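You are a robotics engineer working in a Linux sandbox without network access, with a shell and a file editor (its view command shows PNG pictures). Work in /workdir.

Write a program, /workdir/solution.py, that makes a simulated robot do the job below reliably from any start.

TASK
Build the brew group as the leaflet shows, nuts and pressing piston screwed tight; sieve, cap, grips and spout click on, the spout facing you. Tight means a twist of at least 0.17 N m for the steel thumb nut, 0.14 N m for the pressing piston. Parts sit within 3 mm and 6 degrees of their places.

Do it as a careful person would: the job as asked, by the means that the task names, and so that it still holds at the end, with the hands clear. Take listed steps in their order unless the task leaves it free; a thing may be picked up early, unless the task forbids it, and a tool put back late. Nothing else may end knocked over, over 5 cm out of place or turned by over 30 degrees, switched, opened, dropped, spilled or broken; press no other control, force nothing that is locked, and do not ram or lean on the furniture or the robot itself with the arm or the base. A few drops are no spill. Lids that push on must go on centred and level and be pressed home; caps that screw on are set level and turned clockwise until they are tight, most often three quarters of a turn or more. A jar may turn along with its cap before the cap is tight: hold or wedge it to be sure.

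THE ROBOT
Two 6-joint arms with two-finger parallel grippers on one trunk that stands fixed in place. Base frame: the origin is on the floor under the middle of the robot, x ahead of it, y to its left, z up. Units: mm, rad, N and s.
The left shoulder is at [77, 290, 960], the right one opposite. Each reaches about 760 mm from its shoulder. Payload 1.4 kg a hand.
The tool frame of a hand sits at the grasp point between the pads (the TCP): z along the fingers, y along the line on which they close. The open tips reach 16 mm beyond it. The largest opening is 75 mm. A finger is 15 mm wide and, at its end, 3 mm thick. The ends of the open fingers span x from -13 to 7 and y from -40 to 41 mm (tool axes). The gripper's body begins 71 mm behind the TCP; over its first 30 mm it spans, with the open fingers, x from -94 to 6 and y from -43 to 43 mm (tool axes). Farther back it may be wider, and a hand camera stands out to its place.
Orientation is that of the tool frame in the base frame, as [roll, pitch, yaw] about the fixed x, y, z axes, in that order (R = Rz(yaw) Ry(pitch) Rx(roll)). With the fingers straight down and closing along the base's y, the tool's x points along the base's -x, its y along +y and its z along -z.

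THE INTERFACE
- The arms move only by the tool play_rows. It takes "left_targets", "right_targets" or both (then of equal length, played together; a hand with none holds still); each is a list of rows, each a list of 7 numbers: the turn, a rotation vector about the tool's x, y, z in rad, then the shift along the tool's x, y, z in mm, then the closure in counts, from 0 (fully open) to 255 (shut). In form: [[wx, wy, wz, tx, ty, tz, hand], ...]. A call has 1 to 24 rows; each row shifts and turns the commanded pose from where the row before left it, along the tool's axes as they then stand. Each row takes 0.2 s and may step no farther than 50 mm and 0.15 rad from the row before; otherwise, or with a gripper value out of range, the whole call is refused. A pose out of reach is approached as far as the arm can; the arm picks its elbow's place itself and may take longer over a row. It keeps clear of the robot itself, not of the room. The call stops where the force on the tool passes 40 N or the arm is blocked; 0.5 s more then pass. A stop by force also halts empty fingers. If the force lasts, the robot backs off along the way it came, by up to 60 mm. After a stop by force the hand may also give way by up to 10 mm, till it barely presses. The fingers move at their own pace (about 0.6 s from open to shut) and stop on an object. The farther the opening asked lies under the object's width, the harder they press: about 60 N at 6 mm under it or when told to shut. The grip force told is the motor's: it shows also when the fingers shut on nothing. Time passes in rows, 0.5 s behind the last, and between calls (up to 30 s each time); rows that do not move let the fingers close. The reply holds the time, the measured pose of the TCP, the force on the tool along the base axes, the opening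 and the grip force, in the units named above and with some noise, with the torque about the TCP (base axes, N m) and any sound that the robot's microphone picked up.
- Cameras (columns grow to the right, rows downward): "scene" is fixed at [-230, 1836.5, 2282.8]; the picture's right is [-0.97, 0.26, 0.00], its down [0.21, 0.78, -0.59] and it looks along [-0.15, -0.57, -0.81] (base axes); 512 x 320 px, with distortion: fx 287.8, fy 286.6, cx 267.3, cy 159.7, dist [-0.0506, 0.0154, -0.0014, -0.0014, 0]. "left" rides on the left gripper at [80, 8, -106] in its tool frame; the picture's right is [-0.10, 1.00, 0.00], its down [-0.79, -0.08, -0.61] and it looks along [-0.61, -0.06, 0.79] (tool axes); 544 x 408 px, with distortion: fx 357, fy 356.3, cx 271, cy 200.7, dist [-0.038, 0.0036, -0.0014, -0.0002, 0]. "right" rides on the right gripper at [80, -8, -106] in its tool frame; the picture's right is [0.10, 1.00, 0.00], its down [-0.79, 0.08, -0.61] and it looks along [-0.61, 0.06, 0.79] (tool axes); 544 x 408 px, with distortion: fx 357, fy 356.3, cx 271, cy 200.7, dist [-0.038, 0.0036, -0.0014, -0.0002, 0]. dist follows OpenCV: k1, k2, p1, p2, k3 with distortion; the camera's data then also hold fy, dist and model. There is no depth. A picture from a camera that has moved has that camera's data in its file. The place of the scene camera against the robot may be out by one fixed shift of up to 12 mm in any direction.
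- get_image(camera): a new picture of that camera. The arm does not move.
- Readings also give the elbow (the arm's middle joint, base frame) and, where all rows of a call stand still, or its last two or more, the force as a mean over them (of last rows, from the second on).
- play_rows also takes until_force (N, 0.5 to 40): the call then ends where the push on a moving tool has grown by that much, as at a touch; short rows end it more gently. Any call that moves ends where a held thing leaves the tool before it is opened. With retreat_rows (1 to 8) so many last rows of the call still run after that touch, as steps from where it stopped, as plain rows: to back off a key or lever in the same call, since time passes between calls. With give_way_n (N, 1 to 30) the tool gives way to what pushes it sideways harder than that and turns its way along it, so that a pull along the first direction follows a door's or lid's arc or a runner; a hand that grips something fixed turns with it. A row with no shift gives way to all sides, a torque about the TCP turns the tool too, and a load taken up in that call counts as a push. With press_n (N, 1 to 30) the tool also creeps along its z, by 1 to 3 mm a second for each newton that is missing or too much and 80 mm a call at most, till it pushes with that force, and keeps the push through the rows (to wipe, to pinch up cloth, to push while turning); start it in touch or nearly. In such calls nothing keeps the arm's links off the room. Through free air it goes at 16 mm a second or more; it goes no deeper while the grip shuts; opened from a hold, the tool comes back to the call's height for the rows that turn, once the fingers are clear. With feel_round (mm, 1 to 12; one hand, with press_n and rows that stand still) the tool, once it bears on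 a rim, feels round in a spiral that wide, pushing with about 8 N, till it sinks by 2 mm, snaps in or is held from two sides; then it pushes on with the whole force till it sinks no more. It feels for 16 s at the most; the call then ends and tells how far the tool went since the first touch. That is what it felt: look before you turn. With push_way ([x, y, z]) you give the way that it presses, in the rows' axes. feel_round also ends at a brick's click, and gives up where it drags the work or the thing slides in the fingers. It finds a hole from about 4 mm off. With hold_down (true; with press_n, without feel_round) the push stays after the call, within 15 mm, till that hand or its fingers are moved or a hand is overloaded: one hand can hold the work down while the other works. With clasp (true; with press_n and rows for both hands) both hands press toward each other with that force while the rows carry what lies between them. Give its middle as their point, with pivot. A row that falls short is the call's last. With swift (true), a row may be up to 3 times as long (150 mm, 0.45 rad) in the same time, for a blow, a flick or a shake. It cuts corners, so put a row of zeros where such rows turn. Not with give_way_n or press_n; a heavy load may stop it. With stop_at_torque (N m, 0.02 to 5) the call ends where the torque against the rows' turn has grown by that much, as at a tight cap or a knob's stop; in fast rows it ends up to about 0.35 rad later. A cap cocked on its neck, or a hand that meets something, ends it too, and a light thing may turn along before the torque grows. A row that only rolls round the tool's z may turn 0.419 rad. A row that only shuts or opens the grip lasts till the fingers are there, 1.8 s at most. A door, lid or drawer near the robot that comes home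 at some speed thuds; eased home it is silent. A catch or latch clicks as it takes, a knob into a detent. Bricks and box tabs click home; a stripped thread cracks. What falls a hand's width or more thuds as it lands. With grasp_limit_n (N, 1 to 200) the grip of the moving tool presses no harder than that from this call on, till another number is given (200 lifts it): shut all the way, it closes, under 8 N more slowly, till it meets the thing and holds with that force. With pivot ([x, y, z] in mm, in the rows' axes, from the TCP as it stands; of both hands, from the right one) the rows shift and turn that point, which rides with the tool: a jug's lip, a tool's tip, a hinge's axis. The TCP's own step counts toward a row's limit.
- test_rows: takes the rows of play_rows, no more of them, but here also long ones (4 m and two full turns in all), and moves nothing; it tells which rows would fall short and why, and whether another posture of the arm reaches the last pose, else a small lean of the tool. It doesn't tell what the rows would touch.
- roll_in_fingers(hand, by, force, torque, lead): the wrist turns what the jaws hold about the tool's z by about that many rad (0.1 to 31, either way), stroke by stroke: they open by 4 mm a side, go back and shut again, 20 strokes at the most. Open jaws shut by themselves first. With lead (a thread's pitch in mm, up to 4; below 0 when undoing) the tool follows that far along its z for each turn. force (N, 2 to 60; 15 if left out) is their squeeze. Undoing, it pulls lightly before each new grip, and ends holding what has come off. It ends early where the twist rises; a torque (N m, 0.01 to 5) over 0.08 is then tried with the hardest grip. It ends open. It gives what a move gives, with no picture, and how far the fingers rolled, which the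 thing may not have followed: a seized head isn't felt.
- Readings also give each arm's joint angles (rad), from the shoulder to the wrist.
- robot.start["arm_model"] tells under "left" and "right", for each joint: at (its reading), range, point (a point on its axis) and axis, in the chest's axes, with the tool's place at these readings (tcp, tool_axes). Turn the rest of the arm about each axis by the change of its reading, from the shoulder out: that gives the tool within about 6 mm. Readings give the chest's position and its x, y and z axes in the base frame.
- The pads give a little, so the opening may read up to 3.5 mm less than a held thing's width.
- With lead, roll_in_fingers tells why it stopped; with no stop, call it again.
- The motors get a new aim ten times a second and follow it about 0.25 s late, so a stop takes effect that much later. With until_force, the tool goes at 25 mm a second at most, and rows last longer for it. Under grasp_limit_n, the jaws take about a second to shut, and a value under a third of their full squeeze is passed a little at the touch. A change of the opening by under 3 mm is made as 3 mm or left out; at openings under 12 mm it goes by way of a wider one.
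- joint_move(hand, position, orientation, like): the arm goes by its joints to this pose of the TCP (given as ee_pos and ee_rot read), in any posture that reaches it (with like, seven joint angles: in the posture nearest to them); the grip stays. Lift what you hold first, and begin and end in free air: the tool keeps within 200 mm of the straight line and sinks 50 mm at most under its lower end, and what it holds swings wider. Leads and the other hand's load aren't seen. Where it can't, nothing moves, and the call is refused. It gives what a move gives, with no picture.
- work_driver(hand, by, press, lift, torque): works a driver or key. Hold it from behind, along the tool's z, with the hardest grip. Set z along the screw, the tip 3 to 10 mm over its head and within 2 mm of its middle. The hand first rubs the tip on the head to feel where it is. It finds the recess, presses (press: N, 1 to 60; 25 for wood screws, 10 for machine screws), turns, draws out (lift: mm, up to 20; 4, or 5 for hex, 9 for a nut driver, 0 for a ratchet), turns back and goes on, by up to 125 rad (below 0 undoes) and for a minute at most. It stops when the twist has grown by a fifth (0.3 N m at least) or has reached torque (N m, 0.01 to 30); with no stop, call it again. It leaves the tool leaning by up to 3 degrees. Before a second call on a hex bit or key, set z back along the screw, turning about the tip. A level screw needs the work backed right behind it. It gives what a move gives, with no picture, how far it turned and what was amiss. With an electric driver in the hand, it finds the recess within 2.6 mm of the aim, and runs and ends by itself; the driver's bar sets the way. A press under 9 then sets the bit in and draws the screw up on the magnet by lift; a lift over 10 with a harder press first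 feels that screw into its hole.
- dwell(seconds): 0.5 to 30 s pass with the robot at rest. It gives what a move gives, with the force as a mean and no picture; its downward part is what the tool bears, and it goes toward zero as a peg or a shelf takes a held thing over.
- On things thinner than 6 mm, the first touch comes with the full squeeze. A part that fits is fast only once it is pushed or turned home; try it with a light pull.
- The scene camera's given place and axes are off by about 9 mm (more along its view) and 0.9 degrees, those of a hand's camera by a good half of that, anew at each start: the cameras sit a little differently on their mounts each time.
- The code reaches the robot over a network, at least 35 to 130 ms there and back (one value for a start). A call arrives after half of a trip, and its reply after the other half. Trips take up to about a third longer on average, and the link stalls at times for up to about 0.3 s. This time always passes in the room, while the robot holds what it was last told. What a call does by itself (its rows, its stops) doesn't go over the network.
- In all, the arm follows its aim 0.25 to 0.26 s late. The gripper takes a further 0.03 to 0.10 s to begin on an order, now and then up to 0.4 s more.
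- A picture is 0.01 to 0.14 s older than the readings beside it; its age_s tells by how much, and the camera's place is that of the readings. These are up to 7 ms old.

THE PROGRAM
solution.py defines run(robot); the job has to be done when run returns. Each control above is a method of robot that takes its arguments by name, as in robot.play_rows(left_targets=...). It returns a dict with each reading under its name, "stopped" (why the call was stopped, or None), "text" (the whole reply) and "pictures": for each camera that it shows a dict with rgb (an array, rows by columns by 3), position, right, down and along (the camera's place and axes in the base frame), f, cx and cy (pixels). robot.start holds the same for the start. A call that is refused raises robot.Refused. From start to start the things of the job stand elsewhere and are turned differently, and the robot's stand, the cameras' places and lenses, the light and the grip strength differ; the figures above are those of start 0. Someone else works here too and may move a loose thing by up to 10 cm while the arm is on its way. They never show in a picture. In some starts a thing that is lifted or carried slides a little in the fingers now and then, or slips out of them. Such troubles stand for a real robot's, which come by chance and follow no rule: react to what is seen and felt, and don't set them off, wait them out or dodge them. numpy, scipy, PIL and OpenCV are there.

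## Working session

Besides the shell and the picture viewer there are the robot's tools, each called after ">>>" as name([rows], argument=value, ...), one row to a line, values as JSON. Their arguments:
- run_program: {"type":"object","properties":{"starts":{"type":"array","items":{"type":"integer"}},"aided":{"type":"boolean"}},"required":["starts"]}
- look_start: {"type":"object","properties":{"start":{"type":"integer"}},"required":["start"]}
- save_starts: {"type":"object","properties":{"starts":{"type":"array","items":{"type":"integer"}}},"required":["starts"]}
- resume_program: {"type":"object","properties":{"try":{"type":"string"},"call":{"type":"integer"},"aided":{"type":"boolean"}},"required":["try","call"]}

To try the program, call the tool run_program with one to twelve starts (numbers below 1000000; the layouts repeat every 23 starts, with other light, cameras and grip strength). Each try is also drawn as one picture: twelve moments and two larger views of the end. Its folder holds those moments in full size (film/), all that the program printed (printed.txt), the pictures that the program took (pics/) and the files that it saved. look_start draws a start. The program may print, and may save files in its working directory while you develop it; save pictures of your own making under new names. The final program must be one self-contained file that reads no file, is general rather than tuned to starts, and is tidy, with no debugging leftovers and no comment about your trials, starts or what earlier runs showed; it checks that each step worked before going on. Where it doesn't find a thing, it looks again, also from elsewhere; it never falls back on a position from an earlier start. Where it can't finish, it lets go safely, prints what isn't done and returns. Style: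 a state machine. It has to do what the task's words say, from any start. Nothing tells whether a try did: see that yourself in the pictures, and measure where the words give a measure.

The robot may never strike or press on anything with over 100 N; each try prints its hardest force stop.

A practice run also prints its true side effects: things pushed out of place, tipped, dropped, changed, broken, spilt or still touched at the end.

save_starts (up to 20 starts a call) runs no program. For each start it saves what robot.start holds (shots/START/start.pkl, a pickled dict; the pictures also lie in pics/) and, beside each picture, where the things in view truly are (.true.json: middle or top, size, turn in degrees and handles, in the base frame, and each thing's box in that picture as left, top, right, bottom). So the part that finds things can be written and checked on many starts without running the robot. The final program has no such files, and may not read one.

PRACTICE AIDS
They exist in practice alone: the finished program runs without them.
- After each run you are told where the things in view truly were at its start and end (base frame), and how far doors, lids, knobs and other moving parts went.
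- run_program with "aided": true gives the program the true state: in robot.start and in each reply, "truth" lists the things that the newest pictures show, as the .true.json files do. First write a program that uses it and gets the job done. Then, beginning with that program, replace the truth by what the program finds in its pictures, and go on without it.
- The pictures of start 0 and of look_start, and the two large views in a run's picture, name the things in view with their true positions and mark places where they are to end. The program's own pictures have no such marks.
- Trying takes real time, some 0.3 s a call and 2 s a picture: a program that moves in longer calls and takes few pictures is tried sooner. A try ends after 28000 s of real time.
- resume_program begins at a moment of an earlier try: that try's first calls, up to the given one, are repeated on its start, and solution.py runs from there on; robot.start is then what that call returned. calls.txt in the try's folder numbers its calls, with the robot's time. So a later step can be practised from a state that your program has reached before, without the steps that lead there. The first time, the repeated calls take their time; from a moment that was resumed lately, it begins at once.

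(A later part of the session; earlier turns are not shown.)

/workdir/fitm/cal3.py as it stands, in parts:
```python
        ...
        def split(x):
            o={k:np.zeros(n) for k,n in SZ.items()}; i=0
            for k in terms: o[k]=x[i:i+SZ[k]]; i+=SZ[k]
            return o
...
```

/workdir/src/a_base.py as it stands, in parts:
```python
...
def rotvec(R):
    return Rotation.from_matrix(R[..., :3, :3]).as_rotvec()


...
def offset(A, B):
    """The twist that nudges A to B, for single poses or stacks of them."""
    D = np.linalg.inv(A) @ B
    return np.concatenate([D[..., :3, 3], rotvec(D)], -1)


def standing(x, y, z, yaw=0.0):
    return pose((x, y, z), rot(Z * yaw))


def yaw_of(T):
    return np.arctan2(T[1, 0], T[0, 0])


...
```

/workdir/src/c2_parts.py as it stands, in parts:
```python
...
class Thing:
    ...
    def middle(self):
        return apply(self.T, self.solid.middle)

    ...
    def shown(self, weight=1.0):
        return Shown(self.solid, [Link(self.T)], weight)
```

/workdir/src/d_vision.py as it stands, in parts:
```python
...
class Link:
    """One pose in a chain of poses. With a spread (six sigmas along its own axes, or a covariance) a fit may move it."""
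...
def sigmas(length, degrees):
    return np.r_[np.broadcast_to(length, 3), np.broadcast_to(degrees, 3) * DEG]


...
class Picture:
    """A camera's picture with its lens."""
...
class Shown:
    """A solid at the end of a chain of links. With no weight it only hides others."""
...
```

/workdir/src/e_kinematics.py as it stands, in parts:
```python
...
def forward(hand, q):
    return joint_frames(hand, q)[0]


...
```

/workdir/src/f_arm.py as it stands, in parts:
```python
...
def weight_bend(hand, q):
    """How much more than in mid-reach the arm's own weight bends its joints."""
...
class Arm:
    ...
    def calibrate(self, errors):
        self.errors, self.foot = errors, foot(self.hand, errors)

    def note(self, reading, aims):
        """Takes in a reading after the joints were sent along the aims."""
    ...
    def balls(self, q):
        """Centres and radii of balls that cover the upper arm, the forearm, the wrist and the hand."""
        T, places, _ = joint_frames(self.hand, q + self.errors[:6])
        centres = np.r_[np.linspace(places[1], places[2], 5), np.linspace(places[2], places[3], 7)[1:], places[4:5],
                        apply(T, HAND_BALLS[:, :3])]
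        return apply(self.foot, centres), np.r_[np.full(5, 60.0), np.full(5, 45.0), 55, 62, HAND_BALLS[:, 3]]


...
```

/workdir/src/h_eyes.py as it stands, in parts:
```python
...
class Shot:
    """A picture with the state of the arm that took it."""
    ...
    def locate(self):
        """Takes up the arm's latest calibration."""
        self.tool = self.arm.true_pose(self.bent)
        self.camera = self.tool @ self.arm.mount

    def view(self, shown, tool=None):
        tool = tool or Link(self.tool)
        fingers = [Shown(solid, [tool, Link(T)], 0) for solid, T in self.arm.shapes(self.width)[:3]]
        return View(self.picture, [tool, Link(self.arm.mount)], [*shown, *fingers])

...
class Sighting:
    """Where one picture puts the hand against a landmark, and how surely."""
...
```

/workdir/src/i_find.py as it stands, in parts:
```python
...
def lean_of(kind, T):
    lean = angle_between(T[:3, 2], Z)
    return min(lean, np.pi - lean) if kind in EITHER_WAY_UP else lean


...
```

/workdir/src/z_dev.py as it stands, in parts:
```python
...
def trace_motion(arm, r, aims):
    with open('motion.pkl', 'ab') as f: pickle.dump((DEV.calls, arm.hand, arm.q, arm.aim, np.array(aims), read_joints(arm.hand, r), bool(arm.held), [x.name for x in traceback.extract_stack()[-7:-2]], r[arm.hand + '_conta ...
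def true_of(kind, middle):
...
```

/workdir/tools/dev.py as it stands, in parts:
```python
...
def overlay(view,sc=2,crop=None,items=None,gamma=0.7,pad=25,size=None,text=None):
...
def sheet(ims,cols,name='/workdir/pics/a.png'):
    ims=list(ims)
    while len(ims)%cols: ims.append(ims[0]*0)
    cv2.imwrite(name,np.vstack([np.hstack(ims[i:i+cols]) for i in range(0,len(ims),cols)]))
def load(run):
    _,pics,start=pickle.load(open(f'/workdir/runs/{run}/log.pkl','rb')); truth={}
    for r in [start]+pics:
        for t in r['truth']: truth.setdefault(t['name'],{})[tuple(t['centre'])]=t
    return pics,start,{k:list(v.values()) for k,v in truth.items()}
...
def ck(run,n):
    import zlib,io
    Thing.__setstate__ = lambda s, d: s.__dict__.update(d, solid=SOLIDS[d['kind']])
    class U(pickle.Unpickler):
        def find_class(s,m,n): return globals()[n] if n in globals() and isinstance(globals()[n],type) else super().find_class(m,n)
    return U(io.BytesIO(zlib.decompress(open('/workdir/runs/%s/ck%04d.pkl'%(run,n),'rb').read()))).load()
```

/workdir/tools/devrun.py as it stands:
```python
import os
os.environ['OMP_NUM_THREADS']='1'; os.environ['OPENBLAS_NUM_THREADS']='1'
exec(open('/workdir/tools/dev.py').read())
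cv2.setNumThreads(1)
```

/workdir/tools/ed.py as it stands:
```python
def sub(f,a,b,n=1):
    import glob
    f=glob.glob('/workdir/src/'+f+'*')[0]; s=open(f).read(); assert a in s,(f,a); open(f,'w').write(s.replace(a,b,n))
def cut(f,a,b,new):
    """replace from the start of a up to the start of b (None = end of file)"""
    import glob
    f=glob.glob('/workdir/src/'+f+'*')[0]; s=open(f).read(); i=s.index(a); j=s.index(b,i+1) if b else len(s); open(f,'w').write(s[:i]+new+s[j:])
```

```bash
cd /workdir; for s in 16 1; do echo "#### $s"; grep -v "settle\|^  4[0-9]   found.*off \[.\{0,3\}[0-2]\.., .\{0,2\}[0-2]\.., .\{0,2\}0\.." runs/017_start$s/out.txt | cut -c1-230 | tail -n +2 | head -90; done
```

```text
#### 16
  42   found head plate 0.41 [648.0, -149.0, 748.0] yaw 79 lean 4 off [-1.5, 0.6, -6.6] true yaw -97.0 tilt 17
  42   found spout 0.61 [658.0, -289.0, 745.0] yaw 105 lean 31 off [3.0, -1.5, -4.1] true yaw 106.0 tilt 28
  42   found plunger 0.75 [395.0, -144.0, 762.0] yaw 1 lean 1 off [0.8, -0.1, -1.4] true yaw 57.0 tilt 0
  42 == clear_way ejector piston cpu 41 wall 162 pics 18 t 68
  48   take plunger right 0.57 [-1.2, -0.3, -0.0]
  55   shut 10.5 11.8 0.13 [0.2, 0.48, -0.13, -0.31, -0.17, 0.24]
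  61 == clear_way ejector piston cpu 42 wall 232 pics 21 t 131
  61 == place_base ejector piston cpu 42 wall 232 pics 21 t 131
  63   found base 0.61 [491.0, -8.0, 810.0] yaw -73 lean 0 off [2.2, -0.5, -0.2] true yaw -73.0 tilt 0
  67   drag right [-42.0, 0.0, 0.0] [-33.6, -5.0, 0.0] [466.2, -11.8] -85.7 8.7
  68   drag right [-42.0, 0.0, 0.0] [-37.8, -6.7, 0.0] [438.0, -19.0] -99.5 9.5
  70 == place_base ejector piston cpu 44 wall 268 pics 22 t 153
  72   found base 0.62 [440.0, -23.0, 810.0] yaw -102 lean 0 off [0.4, -1.0, -0.2] true yaw -102.0 tilt 0
  77   drag left [-40.6, 10.9, 0.0] [-32.5, 12.9, 0.0] [416.5, -10.8] -89.3 8.4
  78   drag left [-19.8, 19.8, 0.0] [-16.3, 15.5, -0.0] [404.2, 5.0] -83.6 9.5
  80 == place_base ejector piston cpu 45 wall 314 pics 23 t 182
  82   found base 0.63 [407.0, 5.0, 810.0] yaw -82 lean 0 off [1.1, 0.3, -0.1] true yaw -82.0 tilt 0
  87   drag right [-27.0, -7.2, 0.0] [-22.2, -7.3, 0.0] [390.8, -1.5] -90.1 10.4
  89 == place_base ejector piston cpu 47 wall 352 pics 24 t 206
  91   found base 0.63 [392.0, -3.0, 810.0] yaw -90 lean 0 off [0.1, 0.7, -0.1] true yaw -90.0 tilt 0
  96   drag left [-8.7, 2.3, 0.0] [-8.9, 1.6, -0.0] [385.5, -1.6] -86.8 9.5
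  98 == place_base ejector piston cpu 48 wall 389 pics 25 t 230
 100   found base 0.7 [389.0, -2.0, 810.0] yaw -88 lean 0 off [2.3, -1.1, -0.1] true yaw -87.0 tilt 0
 105   drag right [-16.4, 4.4, 0.0] [-13.8, 4.2, 0.0] [379.0, 2.2] -92.6 11.0
 107 == place_base ejector piston cpu 49 wall 421 pics 26 t 252
 109   found base 0.65 [379.0, 1.0, 810.0] yaw -92 lean 0 off [1.4, 0.2, -0.1] true yaw -92.0 tilt 0
 109 == choose ejector piston cpu 50 wall 426 pics 27 t 255
 109 == fetch ejector piston cpu 50 wall 426 pics 27 t 255
 112    ! left 261.2 None ['left hand out of reach, approached as far as the arm can: row 7 (row 7: the arm would meet the other arm; short by 14.0 mm and 0.052 rad)']
Traceback (most recent call last):
  File "/workdir/src/z_dev.py", line 69, in dev_run
    try: (hook or Job.run)(job)
         ~~~~~~~~~~~~~~~~~^^^^^
  File "/workdir/src/n_job.py", line 16, in run
    self.state = getattr(self, self.state)()
                 ~~~~~~~~~~~~~~~~~~~~~~~~~^^
  File "/workdir/src/n_job.py", line 68, in fetch
    worker.inspect(thing)
    ~~~~~~~~~~~~~~^^^^^^^
  File "/workdir/src/m_worker.py", line 144, in inspect
    shots = shots[-3:] + [self.view_of(thing, 160 + 1.2 * thing.solid.radius + extra, self.arms, shots[-2:])]
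                          ~~~~~~~~~~~~^^^^^^^^^^^^^^^^^^^^^^^^^^^^^^^^^^^^^^^^^^^^^^^^^^^^^^^^^^^^^^^^^^^^^^
  File "/workdir/src/m_worker.py", line 137, in view_of
    self.travel(arm, goal, WIDEST)
    ~~~~~~~~~~~^^^^^^^^^^^^^^^^^^^
  File "/workdir/src/m_worker.py", line 42, in travel
    raise Trouble("the %s arm was held up" % arm.hand)
<run_path>.Trouble: the left arm was held up
#### 1
  42   found head plate 0.45 [630.0, -249.0, 752.0] yaw 78 lean 5 off [3.7, 2.5, -6.9] true yaw -103.0 tilt 16
  42   found locking pin 0.66 [345.0, 319.0, 756.0] yaw 128 lean 92 off [-0.6, 2.0, 1.4] true yaw 102.0 tilt 90
  42   found grip 0.64 [359.0, -326.0, 755.0] yaw 149 lean 5 no truth
  42   found grip 0.64 [438.0, -104.0, 753.0] yaw 34 lean 19 no truth
  42   found spout 0.59 [444.0, -360.0, 758.0] yaw -60 lean 0 no truth
  42 == clear_way ejector piston cpu 51 wall 168 pics 18 t 66
  48   take cap right 0.77 [-1.8, -0.0, -0.0]
  54   shut 22.4 23.9 0.38 [0.5, 0.69, 0.14, 0.05, 0.13, 0.15]
  60 == clear_way ejector piston cpu 52 wall 236 pics 21 t 126
  64   found grip 0.75 [439.0, -103.0, 753.0] yaw 37 lean 19 no truth
  67   take grip left 0.72 [-4.0, 0.4, -0.0]
  75   shut 29.3 30 0.47 [-0.5, -0.5, -1.1, 0.1, 0.1, -0.2]
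  83 == clear_way ejector piston cpu 55 wall 306 pics 24 t 167
  83 == place_base ejector piston cpu 55 wall 306 pics 24 t 167
  86   found base 0.53 [571.0, 62.0, 810.0] yaw -83 lean 0 off [0.8, 1.7, -0.2] true yaw -83.0 tilt 0
  90   drag left [-40.6, -10.9, 0.0] [-31.2, -14.5, 0.0] [547.9, 47.5] -94.7 8.6
  91   drag left [-40.6, -10.9, 0.0] [-34.3, -11.9, 0.0] [521.6, 34.1] -106.4 9.8
  93 == place_base ejector piston cpu 56 wall 344 pics 25 t 188
  95   found base 0.61 [523.0, 35.0, 810.0] yaw -107 lean 0 off [0.1, -0.0, -0.2] true yaw -107.0 tilt 0
  99   drag left [-42.0, 0.0, 0.0] [-34.9, 7.5, 0.0] [497.3, 41.0] -93.5 11.2
 100   drag left [-42.0, 0.0, 0.0] [-41.1, 8.6, 0.0] [466.6, 50.4] -78.5 11.4
 102 == place_base ejector piston cpu 58 wall 384 pics 26 t 210
 104   found base 0.6 [467.0, 55.0, 810.0] yaw -79 lean 0 off [-0.9, 0.8, -0.2] true yaw -79.0 tilt 0
 108   drag left [-40.6, -10.9, 0.0] [-41.1, -16.5, 0.0] [436.9, 39.1] -94.4 11.0
 109   drag left [-36.4, -21.0, 0.0] [-34.4, -25.2, 0.0] [410.1, 12.6] -105.5 10.9
 111 == place_base ejector piston cpu 60 wall 422 pics 27 t 232
 113   found base 0.66 [411.0, 15.0, 810.0] yaw -103 lean 0 off [-1.4, 0.5, -0.2] true yaw -104.0 tilt 0
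 117   drag left [-40.6, 10.9, 0.0] [-36.7, 14.1, 0.0] [383.8, 27.8] -89.4 11.5
 119 == place_base ejector piston cpu 61 wall 449 pics 28 t 250
 121   found base 0.64 [384.0, 30.0, 810.0] yaw -91 lean 0 off [-0.6, -0.1, -0.1] true yaw -92.0 tilt 0
 125   drag left [-9.0, 0.0, 0.0] [-7.8, -0.6, -0.0] [378.7, 29.6] -88.6 11.7
 127 == place_base ejector piston cpu 62 wall 475 pics 29 t 267
 129   found base 0.62 [380.0, 31.0, 810.0] yaw -89 lean 0 off [-0.3, -0.2, -0.1] true yaw -89.0 tilt 0
 129 == choose side frame cpu 63 wall 479 pics 30 t 270
 129 == fetch side frame cpu 63 wall 479 pics 30 t 270
 129   plan seat 1.1 left pick30 put30 w6+20 [381. -25. 753.]
 131   take side frame left 0.89 [-1.2, -0.8, -0.0]
 136   shut 5.1 5.8 0.69 [0.1, -0.47, 0.13, -0.01, 0.08, 0.02]
 137 == fit side frame cpu 63 wall 497 pics 31 t 282
 142   scores [0.72, 0.73] hand [-0.4, 1.2, 1.0, -0.0, 0.3, 0.1] shift [[0.3, 0.5, -1.3], [-1.3, -0.9, -1.2]]
 146   enter 0.59 [0.0, -0.4, 1.7, 0.6, 0.3, 0.1] [1.6, -1.4, -2.6, 0.6, -0.1, 0.2]
 147   push 4 2.5 [-0.2, 0.5, 19.0, 0.8, -0.0, 0.1]
 148   slid [-0.1, -0.1, 2.4, 0.3, -0.1, 0.1]
 149   push 7 3 [0.9, -0.2, 1.7, 0.3, -0.3, 0.3]
 149 == release side frame cpu 64 wall 554 pics 33 t 310
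 153   misfit side frame 0.68 [0.4, 0.7, 1.3] 0.52 mine [56.5, 0.3, 67.3] true [57.0, 0.0, 69.0] tilt 0 z [756.0, 862.0]
 153 == choose side frame cpu 64 wall 562 pics 35 t 313
 153 == fetch side frame cpu 64 wall 562 pics 35 t 313
 153   plan seat 1.0 left pick30 put30 w6+20 [379.  87. 754.]
 157   take side frame left 0.89 [-0.8, -2.4, -0.0]
 162   shut 5.1 5.8 0.46 [0.2, -0.75, -0.18, 0.13, -0.06, -0.03]
 163 == fit side frame cpu 64 wall 586 pics 36 t 330
 168   scores [0.7, 0.73, 0.77] hand [-0.31, 0.81, 0.68, 0.21, 0.18, 0.21] shift [[-0.4, 1.5, -2.1], [-0.5, -1.9, 0.2]]
 175   enter 1.2 [0.7, 0.1, 1.2, 0.4, 0.3, 0.3] [2.2, -0.6, -3.3, 0.6, -0.2, 0.5]
 176   slid [1.0, -0.2, 2.3, 0.2, -0.5, -0.3]
 177   push 7 3 [0.8, 0.4, 1.9, 0.2, -0.7, -0.4]
 181   scores [0.71, 0.73, 0.76] hand [-0.26, -0.15, 0.55, -0.03, 0.17, -0.0] shift [[-0.2, 1.5, -2.3], [-0.0, -1.8, 0.1]]
 188   enter 0.96 [0.3, -0.0, 1.5, 0.3, 0.4, 0.1] [2.0, -0.5, -3.3, 0.5, -0.2, 0.2]
 189   slid [0.0, -0.2, 2.6, 0.2, -0.1, 0.0]
 190   push 7 3 [-0.3, 0.5, 2.3, 0.3, -0.3, -0.0]
 194   scores [0.72, 0.75, 0.77] hand [-0.0, -0.24, -0.15, -0.12, 0.01, 0.02] shift [[-0.1, 1.6, -2.2], [-0.1, -1.7, 0.2]]
 201   enter 1.1 [0.78, -0.27, 0.87, 0.48, 0.62, 0.47] [2.1, -0.8, -3.6, 0.7, 0.2, 0.6]
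 202   slid [0.1, -0.2, 2.5, 0.2, -0.1, -0.0]
 203   push 7 3 [-0.1, 0.5, 2.1, 0.2, -0.2, -0.2]
Traceback (most recent call last):
  File "/workdir/src/z_dev.py", line 69, in dev_run
    try: (hook or Job.run)(job)
         ~~~~~~~~~~~~~~~~~^^^^^
  File "/workdir/src/n_job.py", line 16, in run
    self.state = getattr(self, self.state)()
                 ~~~~~~~~~~~~~~~~~~~~~~~~~^^
  File "/workdir/src/n_job.py", line 91, in fit
    raise Trouble("the %s does not go in" % step.kind)
<run_path>.Trouble: the side frame does not go in
```

```bash
cd /workdir && cat > tools/o.sh <<'EOF'
#!/bin/bash
# usage: o.sh run [from-call] [n lines]
awk -v a=${2:-43} '($1+0>=a || $1 !~ /^[0-9]+$/)' /workdir/runs/$1/out.txt | grep -v "settle\|^  File\|^    [a-z~^(]\|^   *[~^]\|Traceback\|== choose\|== release\|== place_base" | sed 's/, / /g; s/   */ /g' | cut -c1-200 | head -${3:-200}
EOF
chmod +x tools/o.sh; tools/o.sh 017_start10 115; tools/o.sh 017_start17 43; grep settle runs/017_start1/out.txt | tail -19 | cut -c1-100
```

```text
 118 found base 0.73 [385.0 -0.0 810.0] yaw -94 lean 0 off [1.5 1.6 -0.3] true yaw -93.0 tilt 0
 123 drag left [-9.0 0.0 0.0] [-8.4 -1.2 -0.0] [378.1 -1.5] -90.4 11.6
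 127 found base 0.73 [379.0 -1.0 810.0] yaw -92 lean 0 off [1.2 -0.5 -0.3] true yaw -91.0 tilt 0
 127 == fetch side frame cpu 48 wall 503 pics 28 t 305
 127 plan seat 1.1 left pick30 put30 w6+20 [378. -58. 753.]
 129 take side frame left 0.86 [-1.4 1.5 -0.0]
 134 shut 5.1 5.8 0.66 [-0.36 0.92 -0.83 -0.07 -0.01 -0.12]
 135 == fit side frame cpu 49 wall 524 pics 29 t 318
 140 scores [0.71 0.71] hand [-0.49 -0.17 0.83 -0.71 0.34 -0.04] shift [[0.27 -0.52 -0.05] [-0.45 -0.6 -0.91]]
 147 enter 1.2 [0.3 -0.5 2.5 -0.7 -0.3 -0.0] [0.8 -0.3 1.3 -0.6 -0.4 0.0]
 148 push 4 2.5 [3.8 -1.8 24.6 -0.8 -0.7 0.4]
 152 scores [0.71 0.68] hand [-0.09 0.14 0.2 0.09 0.11 0.1] shift [[0.25 -0.03 -0.27] [-0.56 -0.37 -0.92]]
 156 enter 0.25 [-0.8 -0.7 3.1 -0.2 0.1 0.0] [-0.9 1.5 -3.1 0.2 -0.3 0.1]
 157 slid [0.4 -0.1 2.4 -0.1 -0.4 -0.2]
 158 push 7 3 [0.8 -0.2 1.9 -0.1 -0.3 0.2]
 162 scores [0.71 0.69] hand [-0.05 0.21 0.13 0.08 0.05 -0.03] shift [[0.2 0.3 -0.6] [-0.7 -0.5 -1.2]]
 168 enter 0.48 [-0.1 -0.5 1.6 -0.3 -0.2 -0.0] [-0.37 0.04 0.87 -0.29 -0.2 -0.09]
 169 push 4 2.5 [-0.7 1.0 23.6 -0.1 -0.1 -0.0]
<run_path>.Trouble: the side frame does not go in
 46 found ejector piston 0.58 [374.0 231.0 763.0] yaw -8 lean 0 off [2.8 0.4 0.5] true yaw -91.0 tilt 0
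 48 take ejector piston left 0.59 [0.45 -0.11 0.02]
 53 shut 28.3 29.5 0.53 [1.9 0.8 0.6 -0.2 0.5 -0.1]
 60 == clear_way ejector piston cpu 39 wall 226 pics 21 t 128
 62 found base 0.67 [527.0 110.0 810.0] yaw -59 lean 0 off [1.0 0.7 -0.3] true yaw -59.0 tilt 0
 68 drag right [-42.0 0.0 0.0] [-34.4 -8.2 0.0] [500.6 105.1] -72.0 8.5
 69 drag right [-40.6 -10.9 0.0] [-32.6 -16.7 0.0] [476.9 90.2] -85.0 9.8
 73 found base 0.67 [482.0 86.0 810.0] yaw -88 lean 0 off [1.5 0.1 -0.3] true yaw -88.0 tilt 0
 78 drag left [-42.0 0.0 0.0] [-35.2 -6.4 0.0] [456.0 79.1] -100.8 8.4
 79 drag left [-24.2 14.0 0.0] [-22.7 10.0 0.0] [439.4 87.4] -109.8 9.0
 83 found base 0.61 [441.0 84.0 810.0] yaw -112 lean 0 off [2.9 -1.0 -0.3] true yaw -112.0 tilt 0
 87 drag left [-40.6 10.9 0.0] [-34.4 16.4 0.0] [415.6 97.7] -98.6 9.9
 88 drag left [-28.0 0.0 0.0] [-25.8 4.0 0.0] [396.4 101.3] -89.0 10.4
 92 found base 0.68 [398.0 105.0 810.0] yaw -86 lean 0 off [1.4 -0.3 -0.3] true yaw -86.0 tilt 0
 98 drag right [-24.2 -14.0 0.0] [-24.0 -10.8 0.0] [380.4 93.7] -95.3 10.1
 102 found base 0.69 [382.0 93.0 810.0] yaw -95 lean 0 off [0.5 0.3 -0.3] true yaw -95.0 tilt 0
 107 drag left [-16.4 4.4 0.0] [-12.7 5.3 0.0] [372.9 98.4] -90.4 11.1
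 111 found base 0.67 [374.0 98.0 810.0] yaw -91 lean 0 off [1.3 -1.2 -0.3] true yaw -91.0 tilt 0
 111 == fetch locking pin cpu 46 wall 437 pics 27 t 261
 115 found locking pin 0.71 [388.0 358.0 756.0] yaw -91 lean 89 off [3.1 1.8 1.0] true yaw -91.0 tilt 0
 115 plan seat 1.2 left pick41 put44 w14+20 [391. 91. 766.]
 117 take locking pin left 0.75 [4.3 0.1 0.0]
 125 shut 19.6 13.9 2.3 [5.7 -2.1 -1.9 0.3 1.0 -0.1]
 127 == fetch locking pin cpu 48 wall 488 pics 30 t 286
 131 found locking pin 0.7 [392.0 358.0 756.0] yaw -91 lean 89 off [2.2 1.7 0.9] true yaw -91.0 tilt 0
 131 plan seat 1.2 left pick41 put44 w14+20 [391. 91. 766.]
 133 take locking pin left 0.75 [4.6 0.1 0.0]
 141 shut 19.6 13.9 3.2 [4.8 -1.8 -0.9 0.3 0.9 -0.2]
 143 == fetch locking pin cpu 49 wall 536 pics 33 t 311
 147 found locking pin 0.68 [397.0 358.0 756.0] yaw -90 lean 90 off [2.7 1.9 1.1] true yaw -91.0 tilt 8
 147 plan seat 1.2 left pick42 put44 w14+20 [391. 91. 766.]
 149 take locking pin left 0.76 [5.6 0.2 0.0]
 149 == fetch locking pin cpu 50 wall 556 pics 36 t 323
 153 found locking pin 0.72 [397.0 358.0 756.0] yaw -91 lean 90 off [2.7 2.0 0.7] true yaw -91.0 tilt 8
 153 plan seat 1.2 left pick42 put44 w14+20 [391. 91. 766.]
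 155 take locking pin left 0.75 [5.3 0.1 0.0]
 155 == fetch locking pin cpu 51 wall 575 pics 39 t 336
 134      settle 0.82 5.0 [1, 3, 4] [9.9, 3.7, -0.9]
 143      settle 1.9 1.2 [1, 3, 4] [3.4, -5.8, -0.7]
 144      settle 1.9 1.4 [1, 3, 4] [3.6, -4.7, -3.4]
 160      settle 0.44 3.8 [1, 3, 4] [7.9, 0.3, 2.5]
 169      settle 1.5 2.7 [1, 3, 4] [7.9, -4.0, -2.9]
 170      settle 2.8 1.3 [1, 3, 4] [4.5, -7.5, -5.1]
 171      settle 1.6 1.2 [1, 3, 4] [4.0, -4.9, -2.1]
 172      settle 1.4 1.1 [1, 3, 4] [3.7, -4.1, -2.0]
 173      settle 1.3 1.1 [1, 3, 4] [3.7, -3.8, -1.3]
 182      settle 1.7 2.0 [1, 3, 4] [6.3, -5.0, -2.5]
 183      settle 1.6 1.8 [1, 3, 4] [5.0, -2.5, -4.7]
 184      settle 0.97 1.6 [1, 3, 4] [4.8, -2.9, -1.2]
 185      settle 1.0 1.5 [1, 3, 4] [4.5, -3.2, -1.1]
 186      settle 1.1 1.5 [1, 3, 4] [4.4, -3.0, -2.0]
 195      settle 2.5 1.4 [1, 3, 4] [5.5, -8.2, -0.8]
 196      settle 1.9 1.6 [1, 3, 4] [4.7, -4.0, -4.9]
 197      settle 0.8 1.6 [1, 3, 4] [3.9, 0.4, -3.0]
 198      settle 0.93 1.3 [1, 3, 4] [3.3, -0.9, -3.1]
 199      settle 1.1 1.0 [1, 3, 4] [3.0, -2.6, -2.4]
```

```bash
cd /workdir && cat > fitm/mot.py <<'EOF'
import sys; exec(open('/workdir/tools/devrun.py').read())
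def motion(run):
    f=open(f'/workdir/runs/{run}/motion.pkl','rb'); L=[]
    while True:
        try: L.append(pickle.load(f))
        except EOFError: return L
if __name__=='__main__':
  for run in sys.argv[1:]:
    L=motion(run)
    for h in HANDS:
        out=[]
        for j in range(6):
            R=[]
            for n,hand,q0,a0,aims,q1,held,st,F,M in L:
                if hand==h and len(aims)>2 and 'follow' in st and not ('insert' in st):
                    d=aims[-1][j]-aims[-3][j]
                    if abs(d)>0.002 and abs(q1[j]-q0[j])>0.02:
                        tq=(weight_bend(h,q1)/(FLEX+1e-12)+[0,9500,5500,400,0,0])[j]/1000
                        R.append((np.sign(d),tq,1000*(aims[-1][j]-q1[j]),abs(d)*1000))
            R=np.array(R); R=R[abs(R[:,2])<50]
            if len(R)<8: continue
            t=R[:,1]-[0,9.5,5.5,.4,0,0][j]; A=np.c_[np.ones(len(R)),R[:,0],t,R[:,0]*(abs(R[:,1])-[0,9.5,5.5,.4,0,0][j])]
            x=np.linalg.solve(A.T@A+np.diag([0,0,.3,.3]),A.T@R[:,2]); out.append('%5.1f %4.1f %4.1f %4.1f s%.1f'%(*x,np.std(A@x-R[:,2])))
        print(run[-2:],h[0],len(R),' | '.join(out))
EOF
python3 fitm/mot.py 017_start1 017_start10 017_start16 017_start17; python3 - <<'EOF'
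import sys; sys.argv=['x']; exec(open('/workdir/fitm/mot.py').read())
for n,hand,q0,a0,aims,q1,held,st,F,M in motion('017_start17'):
    if 116<=n<=126: print(n,st[-4:-1],'lag',((aims[-1]-q1)*1000).round(),'moved',((q1-q0)*1000).round(),forward(hand,q1)[:3,3].round(1),F)
job=ck('017_start16',109); w=job.worker; Q={}
for n,hand,q0,a0,aims,q1,held,st,F,M in motion('017_start16'):
    Q[hand]=q1
    if n==112:
        c,r=w.arms[1].balls(Q['right'])
        for q in aims[4:]:
            d,s=w.arms[0].balls(q); G=np.linalg.norm(d[:,None]-c,axis=2)-s[:,None]-r; print(G.min(),np.unravel_index(G.argmin(),G.shape),forward('left',q)[:3,3])
        print(forward('left',q1),forward('right',Q['right']),[a.errors for a in w.arms]); break
EOF
```

```text
t1 l 21  -0.1  2.6  0.0  0.0 s2.2 |  -4.7 23.9 -0.2  1.9 s3.3 |   0.6 14.5  2.1  1.5 s5.2 |  -1.8 11.4 -4.1  7.8 s4.3 |  -0.1 10.7 -3.0  2.3 s2.1 |   0.3 12.6  0.0  0.0 s2.3
t1 r 21   0.5  5.2  0.0  0.0 s2.0 |  -4.7 23.4 -0.4  2.2 s2.1 |  -2.1 15.8 -1.8  6.4 s3.1 |  -3.1 11.8 -0.5  2.1 s3.5 |   0.7 13.8 -7.0  6.5 s2.5 |  -0.5 12.2  0.0  0.0 s3.0
10 l 19   0.7  4.6  0.0  0.0 s3.1 |  -2.6 23.5 -0.2  1.8 s3.9 |  -4.6 15.2 -0.2 -0.8 s8.0 |   0.6 12.1 -1.8  9.8 s7.3 |  -0.5  9.1 -2.3  1.2 s1.9 |  -0.6  9.5  0.0  0.0 s3.8
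10 r 18  -0.9  2.4  0.0  0.0 s2.3 |  -2.0 22.8 -0.7  2.2 s2.9 |  -3.4 13.4 -1.7 -0.6 s5.1 |  -2.9 13.5  0.1  8.2 s4.8 |   0.1 11.8 -6.4  4.7 s2.1 |   0.6 12.0  0.0  0.0 s3.0
16 l 15   0.1  3.5  0.0  0.0 s2.9 |  -1.2 20.9  1.1  1.1 s2.9 |  -8.3 13.2 -13.1 -7.1 s5.1 |  -1.8 10.2 -10.8  3.2 s4.5 |  -1.7 13.6  3.1 -2.2 s10.7 |  -0.6 11.3  0.0  0.0 s7.7
16 r 19   0.2  5.3  0.0  0.0 s3.1 |  -3.7 21.9 -0.2  0.5 s4.4 |   2.7 14.1  8.8  1.0 s6.1 |  -1.7 14.5 -3.6  6.4 s4.9 |  -0.2 11.2 -4.8  3.1 s2.0 |  -0.6 10.0  0.0  0.0 s4.2
17 l 32   0.9  6.5  0.0  0.0 s2.5 |  -4.0 22.0  0.1  0.9 s5.2 |  -3.2 16.5 -5.6  3.0 s5.6 |  -1.4 13.5 -2.9 14.0 s5.1 |   0.3 10.3 -1.7  2.5 s2.2 |   1.3 13.1  0.0  0.0 s3.2
17 r 17  -2.7  3.2  0.0  0.0 s3.4 |  -2.3 22.2  0.3  1.9 s5.5 |  -1.1 14.2  2.6 -1.2 s8.8 |  -3.8 16.9 -6.0 11.2 s6.2 |   1.0 10.7 -4.3  3.7 s2.3 |  -0.3 12.1  0.0  0.0 s2.8
116 ['take', 'travel', 'follow'] lag [-10. -22.  16. -17.  14.  18.] moved [  -79.  -403.   738. -1155.   133.  1726.] [354.4 357.2 806.4] [1.8, 1.0, -0.5]
118 ['take', 'line', 'follow'] lag [-12.  10.   9. -13.  12.  15.] moved [  -3.  171.   25. -187.    5.    6.] [354.3 356.9 774.3] [-0.7, 1.0, 2.1]
119 ['fetch', 'take', 'correct'] lag [-11.  16.  11. -24.  13.  18.] moved [-8. -0.  0. -7.  2.  1.] [356.  355.  775.1] [0.0, 1.2, 1.2]
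120 ['take', 'line', 'follow'] lag [  3.  24.  14. -20.   9.  14.] moved [  8.  73.   6. -82.   1.   0.] [356.4 357.8 763.1] [-2.3, -1.2, 7.3]
121 ['take', 'settle', 'correct'] lag [ -4.  32.  13. -13.  -0.  13.] moved [ -7.   7.   6. -24.   0.   4.] [357.9 355.9 763. ] [-3.0, 0.9, 7.6]
122 ['take', 'settle', 'correct'] lag [-2. 38. -2. 18. -2. -0.] moved [ 2.  3. -0. -4.  2.  0.] [358.1 356.8 762.7] [-6.2, -0.3, 12.5]
123 ['take', 'settle', 'correct'] lag [ -4.  42.  -1.  29. -12.  -0.] moved [-2.  2. -1.  0. -0.  0.] [358.4 356.1 762.5] [-6.3, -0.4, 13.2]
124 ['take', 'settle', 'correct'] lag [ -1.  44.   1.  39. -14.  -2.] moved [ 1.  2. -3.  0. -1.  2.] [359.2 356.3 762.4] [-6.5, -1.8, 14.5]
125 ['fetch', 'take', 'grip'] lag [ -1.  39.   5.  42. -13.   0.] moved [ 0.  5. -4. -3. -1. -2.] [360.9 356.8 762.4] [-6.0, 0.6, 12.6]
126 ['fetch', 'take', 'let_go'] lag [-0. -0. -2.  2. -0. -2.] moved [ 0. -2. -0. -2.  0.  2.] [361.7 357.  763.2] [-5.1, -1.5, 6.1]
4.5868229448324485 (13, 13) [357.61 316.93 889.8 ]
-28.593168895712353 (13, 13) [360.3  289.19 872.59]
-61.48082632711696 (13, 13) [359.41 261.26 855.84]
-92.937928935669 (13, 13) [354.99 233.62 839.62]
-113.75608501561487 (13, 13) [348.97 212.05 827.06]
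-117.13485803324839 (13, 13) [347.14 206.76 823.98]
-117.13485803324839 (13, 13) [347.14 206.76 823.98]
[[ -0.86   0.5    0.05 360.58]
 [  0.5    0.86  -0.06 284.87]
 [ -0.07  -0.02  -1.   873.95]
 [  0.     0.     0.     1.  ]] [[ -0.47  -0.87   0.17 337.98]
 [ -0.8    0.5    0.33 167.2 ]
 [ -0.37   0.02  -0.93 843.88]
 [  0.     0.     0.     1.  ]] [array([ 0.  ,  0.01, -0.  , -0.03,  0.  ,  0.01,  0.36,  1.02,  2.78,  0.  , -0.02]), array([-0.  ,  0.01,  0.01,  0.02,  0.  ,  0.  , -0.33, -1.02,  1.65, -0.  , -0.02])]
```

```bash
cd /workdir && ls runs/017_start17/pics | sed -n 7,12p; ls runs/017_start17 | grep -v "ck\|^v"; cat >> tools/dev.py <<'EOF'
def motion(run):
    f=open(f'/workdir/runs/{run}/motion.pkl','rb'); L=[]
    while True:
        try: L.append(pickle.load(f))
        except EOFError: return L
def run_shots(run,arms):
    """all hand pictures of a from-scratch run as Shots (with .n = call number)"""
    calls=[int(l.split()[0]) for l in open(f'/workdir/runs/{run}/calls.txt') if 'get_image' in l]
    files=[f for f in sorted(glob.glob(f'/workdir/runs/{run}/pics/*_[lr]*.png'),key=lambda f:int(f.split('/')[-1].split('_')[0])) if '/000_' not in f]
    st=pickle.load(open('/workdir/shots/0/start.pkl','rb')); A={h:Arm(h,st) for h in HANDS}; L=motion(run); k=0; shots=[]
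    for n,f in zip(calls[-len(files):],files):
        while k<len(L) and L[k][0]<n:
            _,h,q0,a0,aims,q1=L[k][:6]; a=A[h]; a.q=q0; s=SIDE[h]
            a.note({h+'_joint angles':[-s*q1[0],q1[1],0,q1[2],q1[3],s*q1[4]+np.pi/2,s*q1[5]],h+'_ee_pos':forward(h,q1)[:3,3],h+'_gripper_width':L[k][10] if len(L[k])>10 else 14},list(aims)); k+=1
        h=f.split('_')[-1][:-4]; d=json.load(open(f[:-3]+'json')); d['rgb']=cv2.imread(f)[...,::-1]
        s=Shot(Picture(d),A[h]); s.arm=arms[HANDS.index(h)]; s.n=n; s.locate(); shots.append(s)
    return shots
EOF
python3 - <<'EOF'
exec(open('/workdir/tools/ed.py').read())
sub('z_',"r[arm.hand + '_ft_torque']), f)","r[arm.hand + '_ft_torque'], r[arm.hand + '_gripper_width']), f)")
exec(open('/workdir/tools/devrun.py').read())
job=ck('017_start17',111); w=job.worker; shots=run_shots('017_start17',w.arms); ims=[]
for s in shots:
    if 111<s.n<=117:
        s.width=75 if s.n<117 else 34
        tool=Link(s.tool,sigmas(8,3)); B=w.bench.boards[0]
        v=s.view([t.shown() for t in w.bench.things]+[B.shown(),Shown(HOLDERS[B.kind],[Link(B.T)])],tool); ims.append(overlay(v,1.2))
        fit([v],(14,12,9,7,5,3,2,1.5)); print(s.n,s.bent,(tool.T-s.tool)[:3,3],rotvec(tool.T@inv(s.tool))/DEG,np.sqrt(np.diag(tool.covariance))[:3]); ims.append(overlay(v,1.2))
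sheet(ims[-4:],2)
EOF
```

```text
007_left.json
007_left.png
010_left.json
010_left.png
012_left.json
012_left.png
calls.txt
film
film.png
motion.pkl
out.txt
pics
printed.txt
solution.py
113 [ 0.2   0.44  1.96  0.73 -0.02  0.1 ] [-1.58 -1.53 -1.85] [ 0.36 -0.09  0.12] [0.1  0.13 0.18]
115 [ 0.36  0.46  1.97  0.84 -0.34 -1.91] [-1.34 -1.04 -1.54] [ 0.03  0.32 -0.11] [0.05 0.06 0.1 ]
117 [ 0.28  0.05  2.7  -0.31 -0.21 -0.18] [-3.96 -1.48 -2.73] [-0.12  0.24  0.27] [0.06 0.09 0.12]
```

View /workdir/pics/a.png

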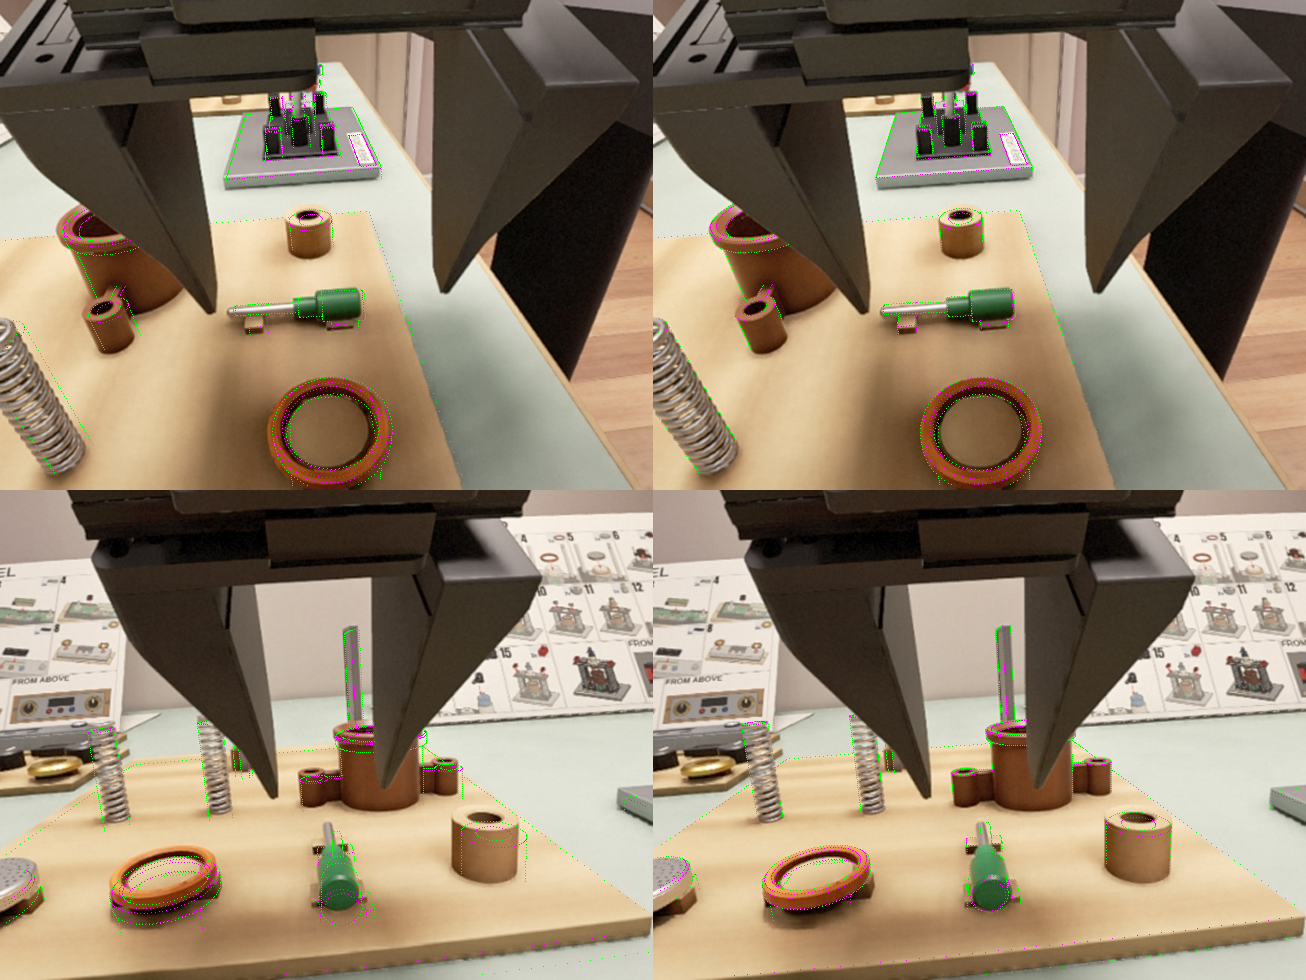

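```bash
cd /workdir && cat > fitm/cal7.py <<'EOF'
import sys; exec(open('/workdir/tools/devrun.py').read())
for run in sys.argv[1:]:
    job=ck(run,42); w=job.worker; shots=run_shots(run,w.arms); sv=[s for s in shots if s.n<=42]; print(run,len(sv),len(shots))
    for a in w.arms:
        own=[s for s in sv if s.arm is a]; own[0].width,own[1].width=75,45
    later=[s for s in shots if 42<s.n<=(117 if '17_start17' in run else 999)]
    for s in later: s.width=75
    last=ck(run,max(int(f[-8:-4]) for f in glob.glob(f'runs/{run}/ck*') if int(f[-8:-4])<=(111 if '17_start17' in run else 999))).worker
    fixed=[t for t,u in zip(w.bench.things,last.bench.things) if np.linalg.norm(t.middle-u.middle)<5 and lean_of(t.kind,t.T)<.03]
    def test(name):
        E=[]
        for s in later:
            s.locate(); tool=Link(s.tool,sigmas(3,.15))
            v=s.view([Shown(t.solid,[Link(t.T,sigmas((.5,.5,.05),(.05,.05,.3)))]) for t in fixed]+[b.shown() for b in w.bench.boards],tool)
            fit([v],(9,7,5,3,2,1.5),200); sd=np.sqrt(np.diag(tool.covariance))[:3].max()
            if sd<.6: E.append([s.n,*(tool.T-s.tool)[:3,3]])
        E=np.array(E); print(name,len(E),'rms',np.sqrt((E[:,1:]**2).mean(0)),'worst',E[np.linalg.norm(E[:,1:],axis=1).argsort()[-2:]].round(1).tolist(),[(a.errors*([1000]*6+[1]*3+[1000]*2)).round().astype(int).tolist() for a in w.arms])
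    test('asis')
    for t in fixed: t.T=standing(*t.T[:2,3],t.T[2,3],yaw_of(t.T)) if t.T[2,2]>0 else t.T
    for name,use in (('parts',sv),('all',sv+later)):
        t0=time.time()
        for reach in ((5,4,3,2),(3,2,1.5,1.5)):
            S=[Sighting(s,b,[],reach) for s in use for b in fixed+w.bench.boards+[w.base]*(s.n<=42) if np.linalg.norm(s.camera[:3,3]-b.middle)<(420 if b in fixed else 600) and (b not in fixed or s.at(b.middle[None],s.free)[0])]
            S=[s for s in S if s.count>20 and s.support>.35]; calibrate(w.arms,S)
            for s in shots: s.locate()
        print('   ',len(S),'chi',np.percentile([np.linalg.norm(s.weight@offset(s.landmark.T@s.tool,s.shot.tool)) for s in S],[50,90]),round(time.time()-t0)); test(name)
EOF
(python3 fitm/cal7.py 017_start17 017_start10 > /tmp/1.txt &  python3 fitm/cal7.py 017_start1 017_start16 > /tmp/2.txt; wait; cat /tmp/1.txt /tmp/2.txt)
```

```text
017_start17 18 39
asis 12 rms [1.45 0.71 0.84] worst [[115.0, -1.7, -0.9, -1.8], [48.0, -2.4, -0.4, -1.1]] [[-4, 17, 5, -2, 21, -42, 0, 2, 2, 3, -20], [4, 19, 7, 3, -8, -60, 0, -2, 2, -2, -21]]
    82 chi [1.22 3.12] 3
parts 12 rms [1.45 0.8  1.19] worst [[48.0, -1.9, -0.5, -1.9], [115.0, -1.3, -0.6, -2.5]] [[-5, 16, 7, -5, 21, -42, 0, 2, 2, 3, -17], [5, 15, 14, -3, -7, -61, 0, -2, 2, -4, -19]]
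    117 chi [1.52 3.22] 3
all 12 rms [1.57 0.72 0.79] worst [[44.0, -2.3, -0.3, 0.1], [117.0, 4.3, 1.3, -0.9]] [[-5, 10, 18, -11, 22, -40, 0, 1, 2, 2, -16], [5, 16, 9, 3, -9, -60, 0, -1, 2, -3, -21]]
017_start10 18 35
asis 9 rms [0.52 1.51 0.59] worst [[151.0, 0.0, -1.9, 0.9], [67.0, 0.4, -3.4, 0.2]] [[-1, 15, 15, -32, 4, -8, 1, 1, 2, 5, -17], [3, 10, 4, 40, -20, -14, -1, -1, 1, 0, -14]]
    79 chi [1.44 2.36] 3
parts 9 rms [0.63 1.86 0.5 ] worst [[151.0, 0.1, -2.5, 0.8], [67.0, 0.7, -3.8, 0.2]] [[-2, 16, 12, -28, 4, -7, 1, 1, 2, 3, -18], [4, 7, 8, 38, -19, -15, -1, -1, 2, -2, -11]]
    117 chi [1.48 2.5 ] 3
all 9 rms [0.82 1.32 0.6 ] worst [[138.0, 0.7, 1.5, -0.4], [67.0, 1.4, -3.3, -0.2]] [[-5, 13, 7, -23, 6, -6, 0, 1, 2, 1, -16], [7, 4, 8, 39, -20, -16, 0, -1, 3, -2, -11]]
017_start1 18 42
asis 10 rms [1.97 0.87 1.74] worst [[166.0, 1.6, 0.9, -3.1], [193.0, 1.9, 0.6, -3.2]] [[-2, 26, -5, -22, 7, 10, -2, 0, 2, 2, -14], [-5, 10, 6, 20, 16, 48, 2, 0, 2, -4, -22]]
    64 chi [1.29 2.18] 2
parts 10 rms [1.57 0.42 1.02] worst [[95.0, 2.6, 0.1, 0.5], [104.0, 2.7, -0.3, 0.4]] [[0, 15, 1, -22, 3, 6, -1, 1, 2, 2, -8], [-6, 12, 12, 11, 16, 49, 1, -1, 2, -4, -20]]
    122 chi [1.44 2.77] 3
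all 10 rms [0.95 0.54 0.59] worst [[95.0, 1.5, 0.6, -0.0], [104.0, 2.0, -0.2, -0.0]] [[2, 8, -3, -13, 3, 5, -1, 1, 2, 4, -8], [-6, 6, 11, 15, 16, 49, 1, -1, 2, -5, -18]]
017_start16 18 28
asis 8 rms [0.97 0.89 0.65] worst [[100.0, -1.5, 0.6, -0.9], [72.0, 1.3, 1.6, -0.0]] [[2, 9, -1, -33, 2, 6, 0, 1, 3, 5, -17], [0, 14, 6, 25, 2, 2, 0, -1, 2, -4, -21]]
    71 chi [1.31 2.11] 3
parts 8 rms [0.73 0.88 0.59] worst [[63.0, 0.2, 1.1, -1.0], [72.0, 1.4, 1.5, 0.4]] [[0, 13, 3, -39, 2, 6, 0, 1, 2, 1, -19], [1, 14, 7, 22, 2, 0, 0, -1, 2, -4, -20]]
    107 chi [1.43 2.39] 4
all 8 rms [0.52 0.72 0.65] worst [[82.0, 0.3, -1.0, -0.9], [72.0, 1.1, 1.2, 0.1]] [[-1, 13, 7, -42, 3, 6, 0, 1, 2, 0, -20], [2, 15, 11, 17, -1, 0, 0, -1, 2, -3, -20]]
```

```bash
cd /workdir && cat > fitm/mot2.py <<'EOF'
import sys; exec(open('/workdir/tools/devrun.py').read())
D=collections.defaultdict(list)
for run in sys.argv[1:]:
    for n,h,q0,a0,aims,q1,held,st,*_ in motion(run):
        kind='follow' if 'follow' in st else 'correct' if 'correct' in st else 'trim' if 'settle' in st else None
        if kind=='follow' and 'line' in st: kind='line'
        if not kind or not len(aims) or ('insert' in st and kind=='line') or (run[-2:]=='17' and n>115): continue
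        sag=(weight_bend(h,q1)/(FLEX+1e-12)+[0,9500,5500,400,0,0])/STIFFNESS; F=FRICTION*1.1
        q=q0.copy(); last=np.zeros(6)
        for a in aims:
            p=q.clip(a+.03*sag-F,a+.03*sag+F); last=np.where(abs(p-q)>0.0015,np.sign(p-q),last); q=p
        for j in range(6):
            if last[j] and abs(aims[-1][j]-q1[j])<.04: D[kind,j].append((last[j],sag[j]*1000,1000*(aims[-1][j]-q1[j])))
for kind in ('follow','line','correct','trim'):
    o=[]
    for j in range(6):
        R=np.array(D[kind,j])
        if len(R)<8: continue
        A=np.c_[R[:,0],R[:,0]*abs(R[:,1]),R[:,1]]; x=np.linalg.solve(A.T@A+np.diag([0,2000,2000]),A.T@R[:,2]+[0,200,-60]); o.append('%d: n%d %4.1f %4.2f %5.3f s%.1f'%(j,len(R),*x,np.std(A@x-R[:,2])))
    print(kind,' | '.join(o))
EOF
python3 fitm/mot2.py 017_start1 017_start10 017_start16 017_start17
```

```text
follow 0: n175  4.4 0.10 -0.030 s3.2 | 1: n180  5.5 0.14 -0.030 s4.4 | 2: n183 13.8 0.00 -0.028 s6.9 | 3: n183  8.4 0.13 -0.008 s5.8 | 4: n177  7.7 0.25 -0.139 s4.5 | 5: n183 10.7 0.10 -0.030 s4.9
line 0: n60  5.5 0.10 -0.030 s2.0 | 1: n87 10.0 0.11 -0.033 s4.1 | 2: n88  7.0 0.12 -0.013 s5.0 | 3: n90 10.7 0.06 -0.045 s4.9 | 4: n55  8.2 0.14 -0.100 s2.9 | 5: n56  9.9 0.10 -0.030 s2.5
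correct 0: n16  7.1 0.10 -0.030 s2.1 | 1: n32  4.0 0.13 0.005 s5.7 | 2: n31 14.9 0.01 -0.005 s5.9 | 3: n37 15.3 0.02 -0.017 s6.1 | 4: n18  9.9 0.13 -0.059 s2.0 | 5: n19 11.4 0.10 -0.030 s2.9
trim 3: n27  5.7 0.13 -0.065 s3.6 | 4: n27  9.7 0.05 -0.077 s3.8
```

```bash
cd /workdir && cat > fitm/mot3.py <<'EOF'
import sys; exec(open('/workdir/tools/devrun.py').read())
R=[];Q=[];C=[];V=[];N=[]
for run in sys.argv[1:]:
    for n,h,q0,a0,aims,q1,held,st,*_ in motion(run):
        if not ('follow' in st) or not len(aims) or 'insert' in st or (run[-2:]=='17' and n>115): continue
        sag=(weight_bend(h,q1)/(FLEX+1e-12)+[0,9500,5500,400,0,0])/STIFFNESS; F=np.array([5,9.5,7.5,9,9.5,10.5])/1000+.1*abs(sag)
        q=q0.copy(); v=np.zeros(6)
        for a in aims: p=q.clip(a+.028*sag-F,a+.028*sag+F); v=np.where(abs(p-q)>1e-5,p-q,v); q=p
        if abs(q1-q).max()<.03: R.append((q1-q)*1000); Q.append(q1); V.append(v*1000); C.append(rot(-Z*q1[0])@(forward(h,q1)-forward(h,q))[:3,3]); N.append('line' in st)
R,Q,C,V,N=map(np.array,(R,Q,C,V,N)); print(len(R),R.mean(0),R.std(0),C.mean(0),C.std(0),C[N].std(0)); print(np.corrcoef(R.T))
for j in range(6):
    print(j,'vs q %.2f'%np.corrcoef(R[:,j],Q[:,j])[0,1],[(lo,m.sum(),round((R[m,j]*np.sign(V[m,j]+1e-9)).mean(),1),round((R[m,j]*np.sign(V[m,j]+1e-9)).std(),1)) for lo,hi in((0,.01),(.01,1),(1,2.5),(2.5,5),(5,10),(10,20),(20,99)) if (m:=(abs(V[:,j])>=lo)&(abs(V[:,j])<hi)).sum()>3])
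EOF
python3 fitm/mot3.py 017_start1 017_start10 017_start16 017_start17
```

```text
275 [ 0.26 -0.09 -0.43  0.61 -0.35 -0.21] [2.84 4.43 6.39 5.55 3.54 3.54] [0.   0.05 0.15] [1.17 1.25 1.45] [1.21 0.8  1.83]
[[ 1.   -0.04 -0.06  0.09 -0.2  -0.43]
 [-0.04  1.   -0.66  0.39 -0.01  0.06]
 [-0.06 -0.66  1.   -0.7   0.02  0.01]
 [ 0.09  0.39 -0.7   1.   -0.03 -0.06]
 [-0.2  -0.01  0.02 -0.03  1.    0.15]
 [-0.43  0.06  0.01 -0.06  0.15  1.  ]]
0 vs q 0.16 [(0, 14, 0.8, 1.5), (0.01, 112, 0.2, 2.6), (1, 48, -0.4, 2.3), (2.5, 14, -0.1, 2.3), (5, 26, -0.4, 2.4), (10, 50, 1.3, 3.3), (20, 11, 3.5, 3.9)]
1 vs q -0.13 [(0, 4, -0.5, 1.0), (0.01, 26, 0.8, 4.3), (1, 40, -0.7, 5.0), (2.5, 47, -0.8, 3.6), (5, 115, -1.4, 3.9), (10, 33, -1.5, 5.6), (20, 10, 0.3, 3.2)]
2 vs q -0.09 [(0.01, 18, 2.0, 5.3), (1, 53, -1.0, 4.9), (2.5, 73, 0.9, 5.4), (5, 54, -1.1, 6.4), (10, 42, -0.9, 7.1), (20, 34, -1.5, 8.9)]
3 vs q -0.05 [(0.01, 25, 1.8, 2.9), (1, 34, -0.1, 5.7), (2.5, 73, 1.1, 5.5), (5, 82, -0.0, 4.8), (10, 33, -0.3, 5.8), (20, 28, -2.8, 7.8)]
4 vs q -0.28 [(0, 29, -0.1, 2.8), (0.01, 121, 1.9, 3.8), (1, 31, -0.4, 2.1), (2.5, 42, 0.1, 2.4), (5, 37, -2.1, 2.1), (10, 14, -3.3, 3.5)]
5 vs q -0.17 [(0, 7, 0.9, 1.0), (0.01, 103, 1.0, 3.0), (1, 15, 2.8, 3.7), (2.5, 24, 0.6, 3.9), (5, 34, 0.2, 3.6), (10, 42, -0.9, 3.3), (20, 50, -2.5, 3.2)]
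```

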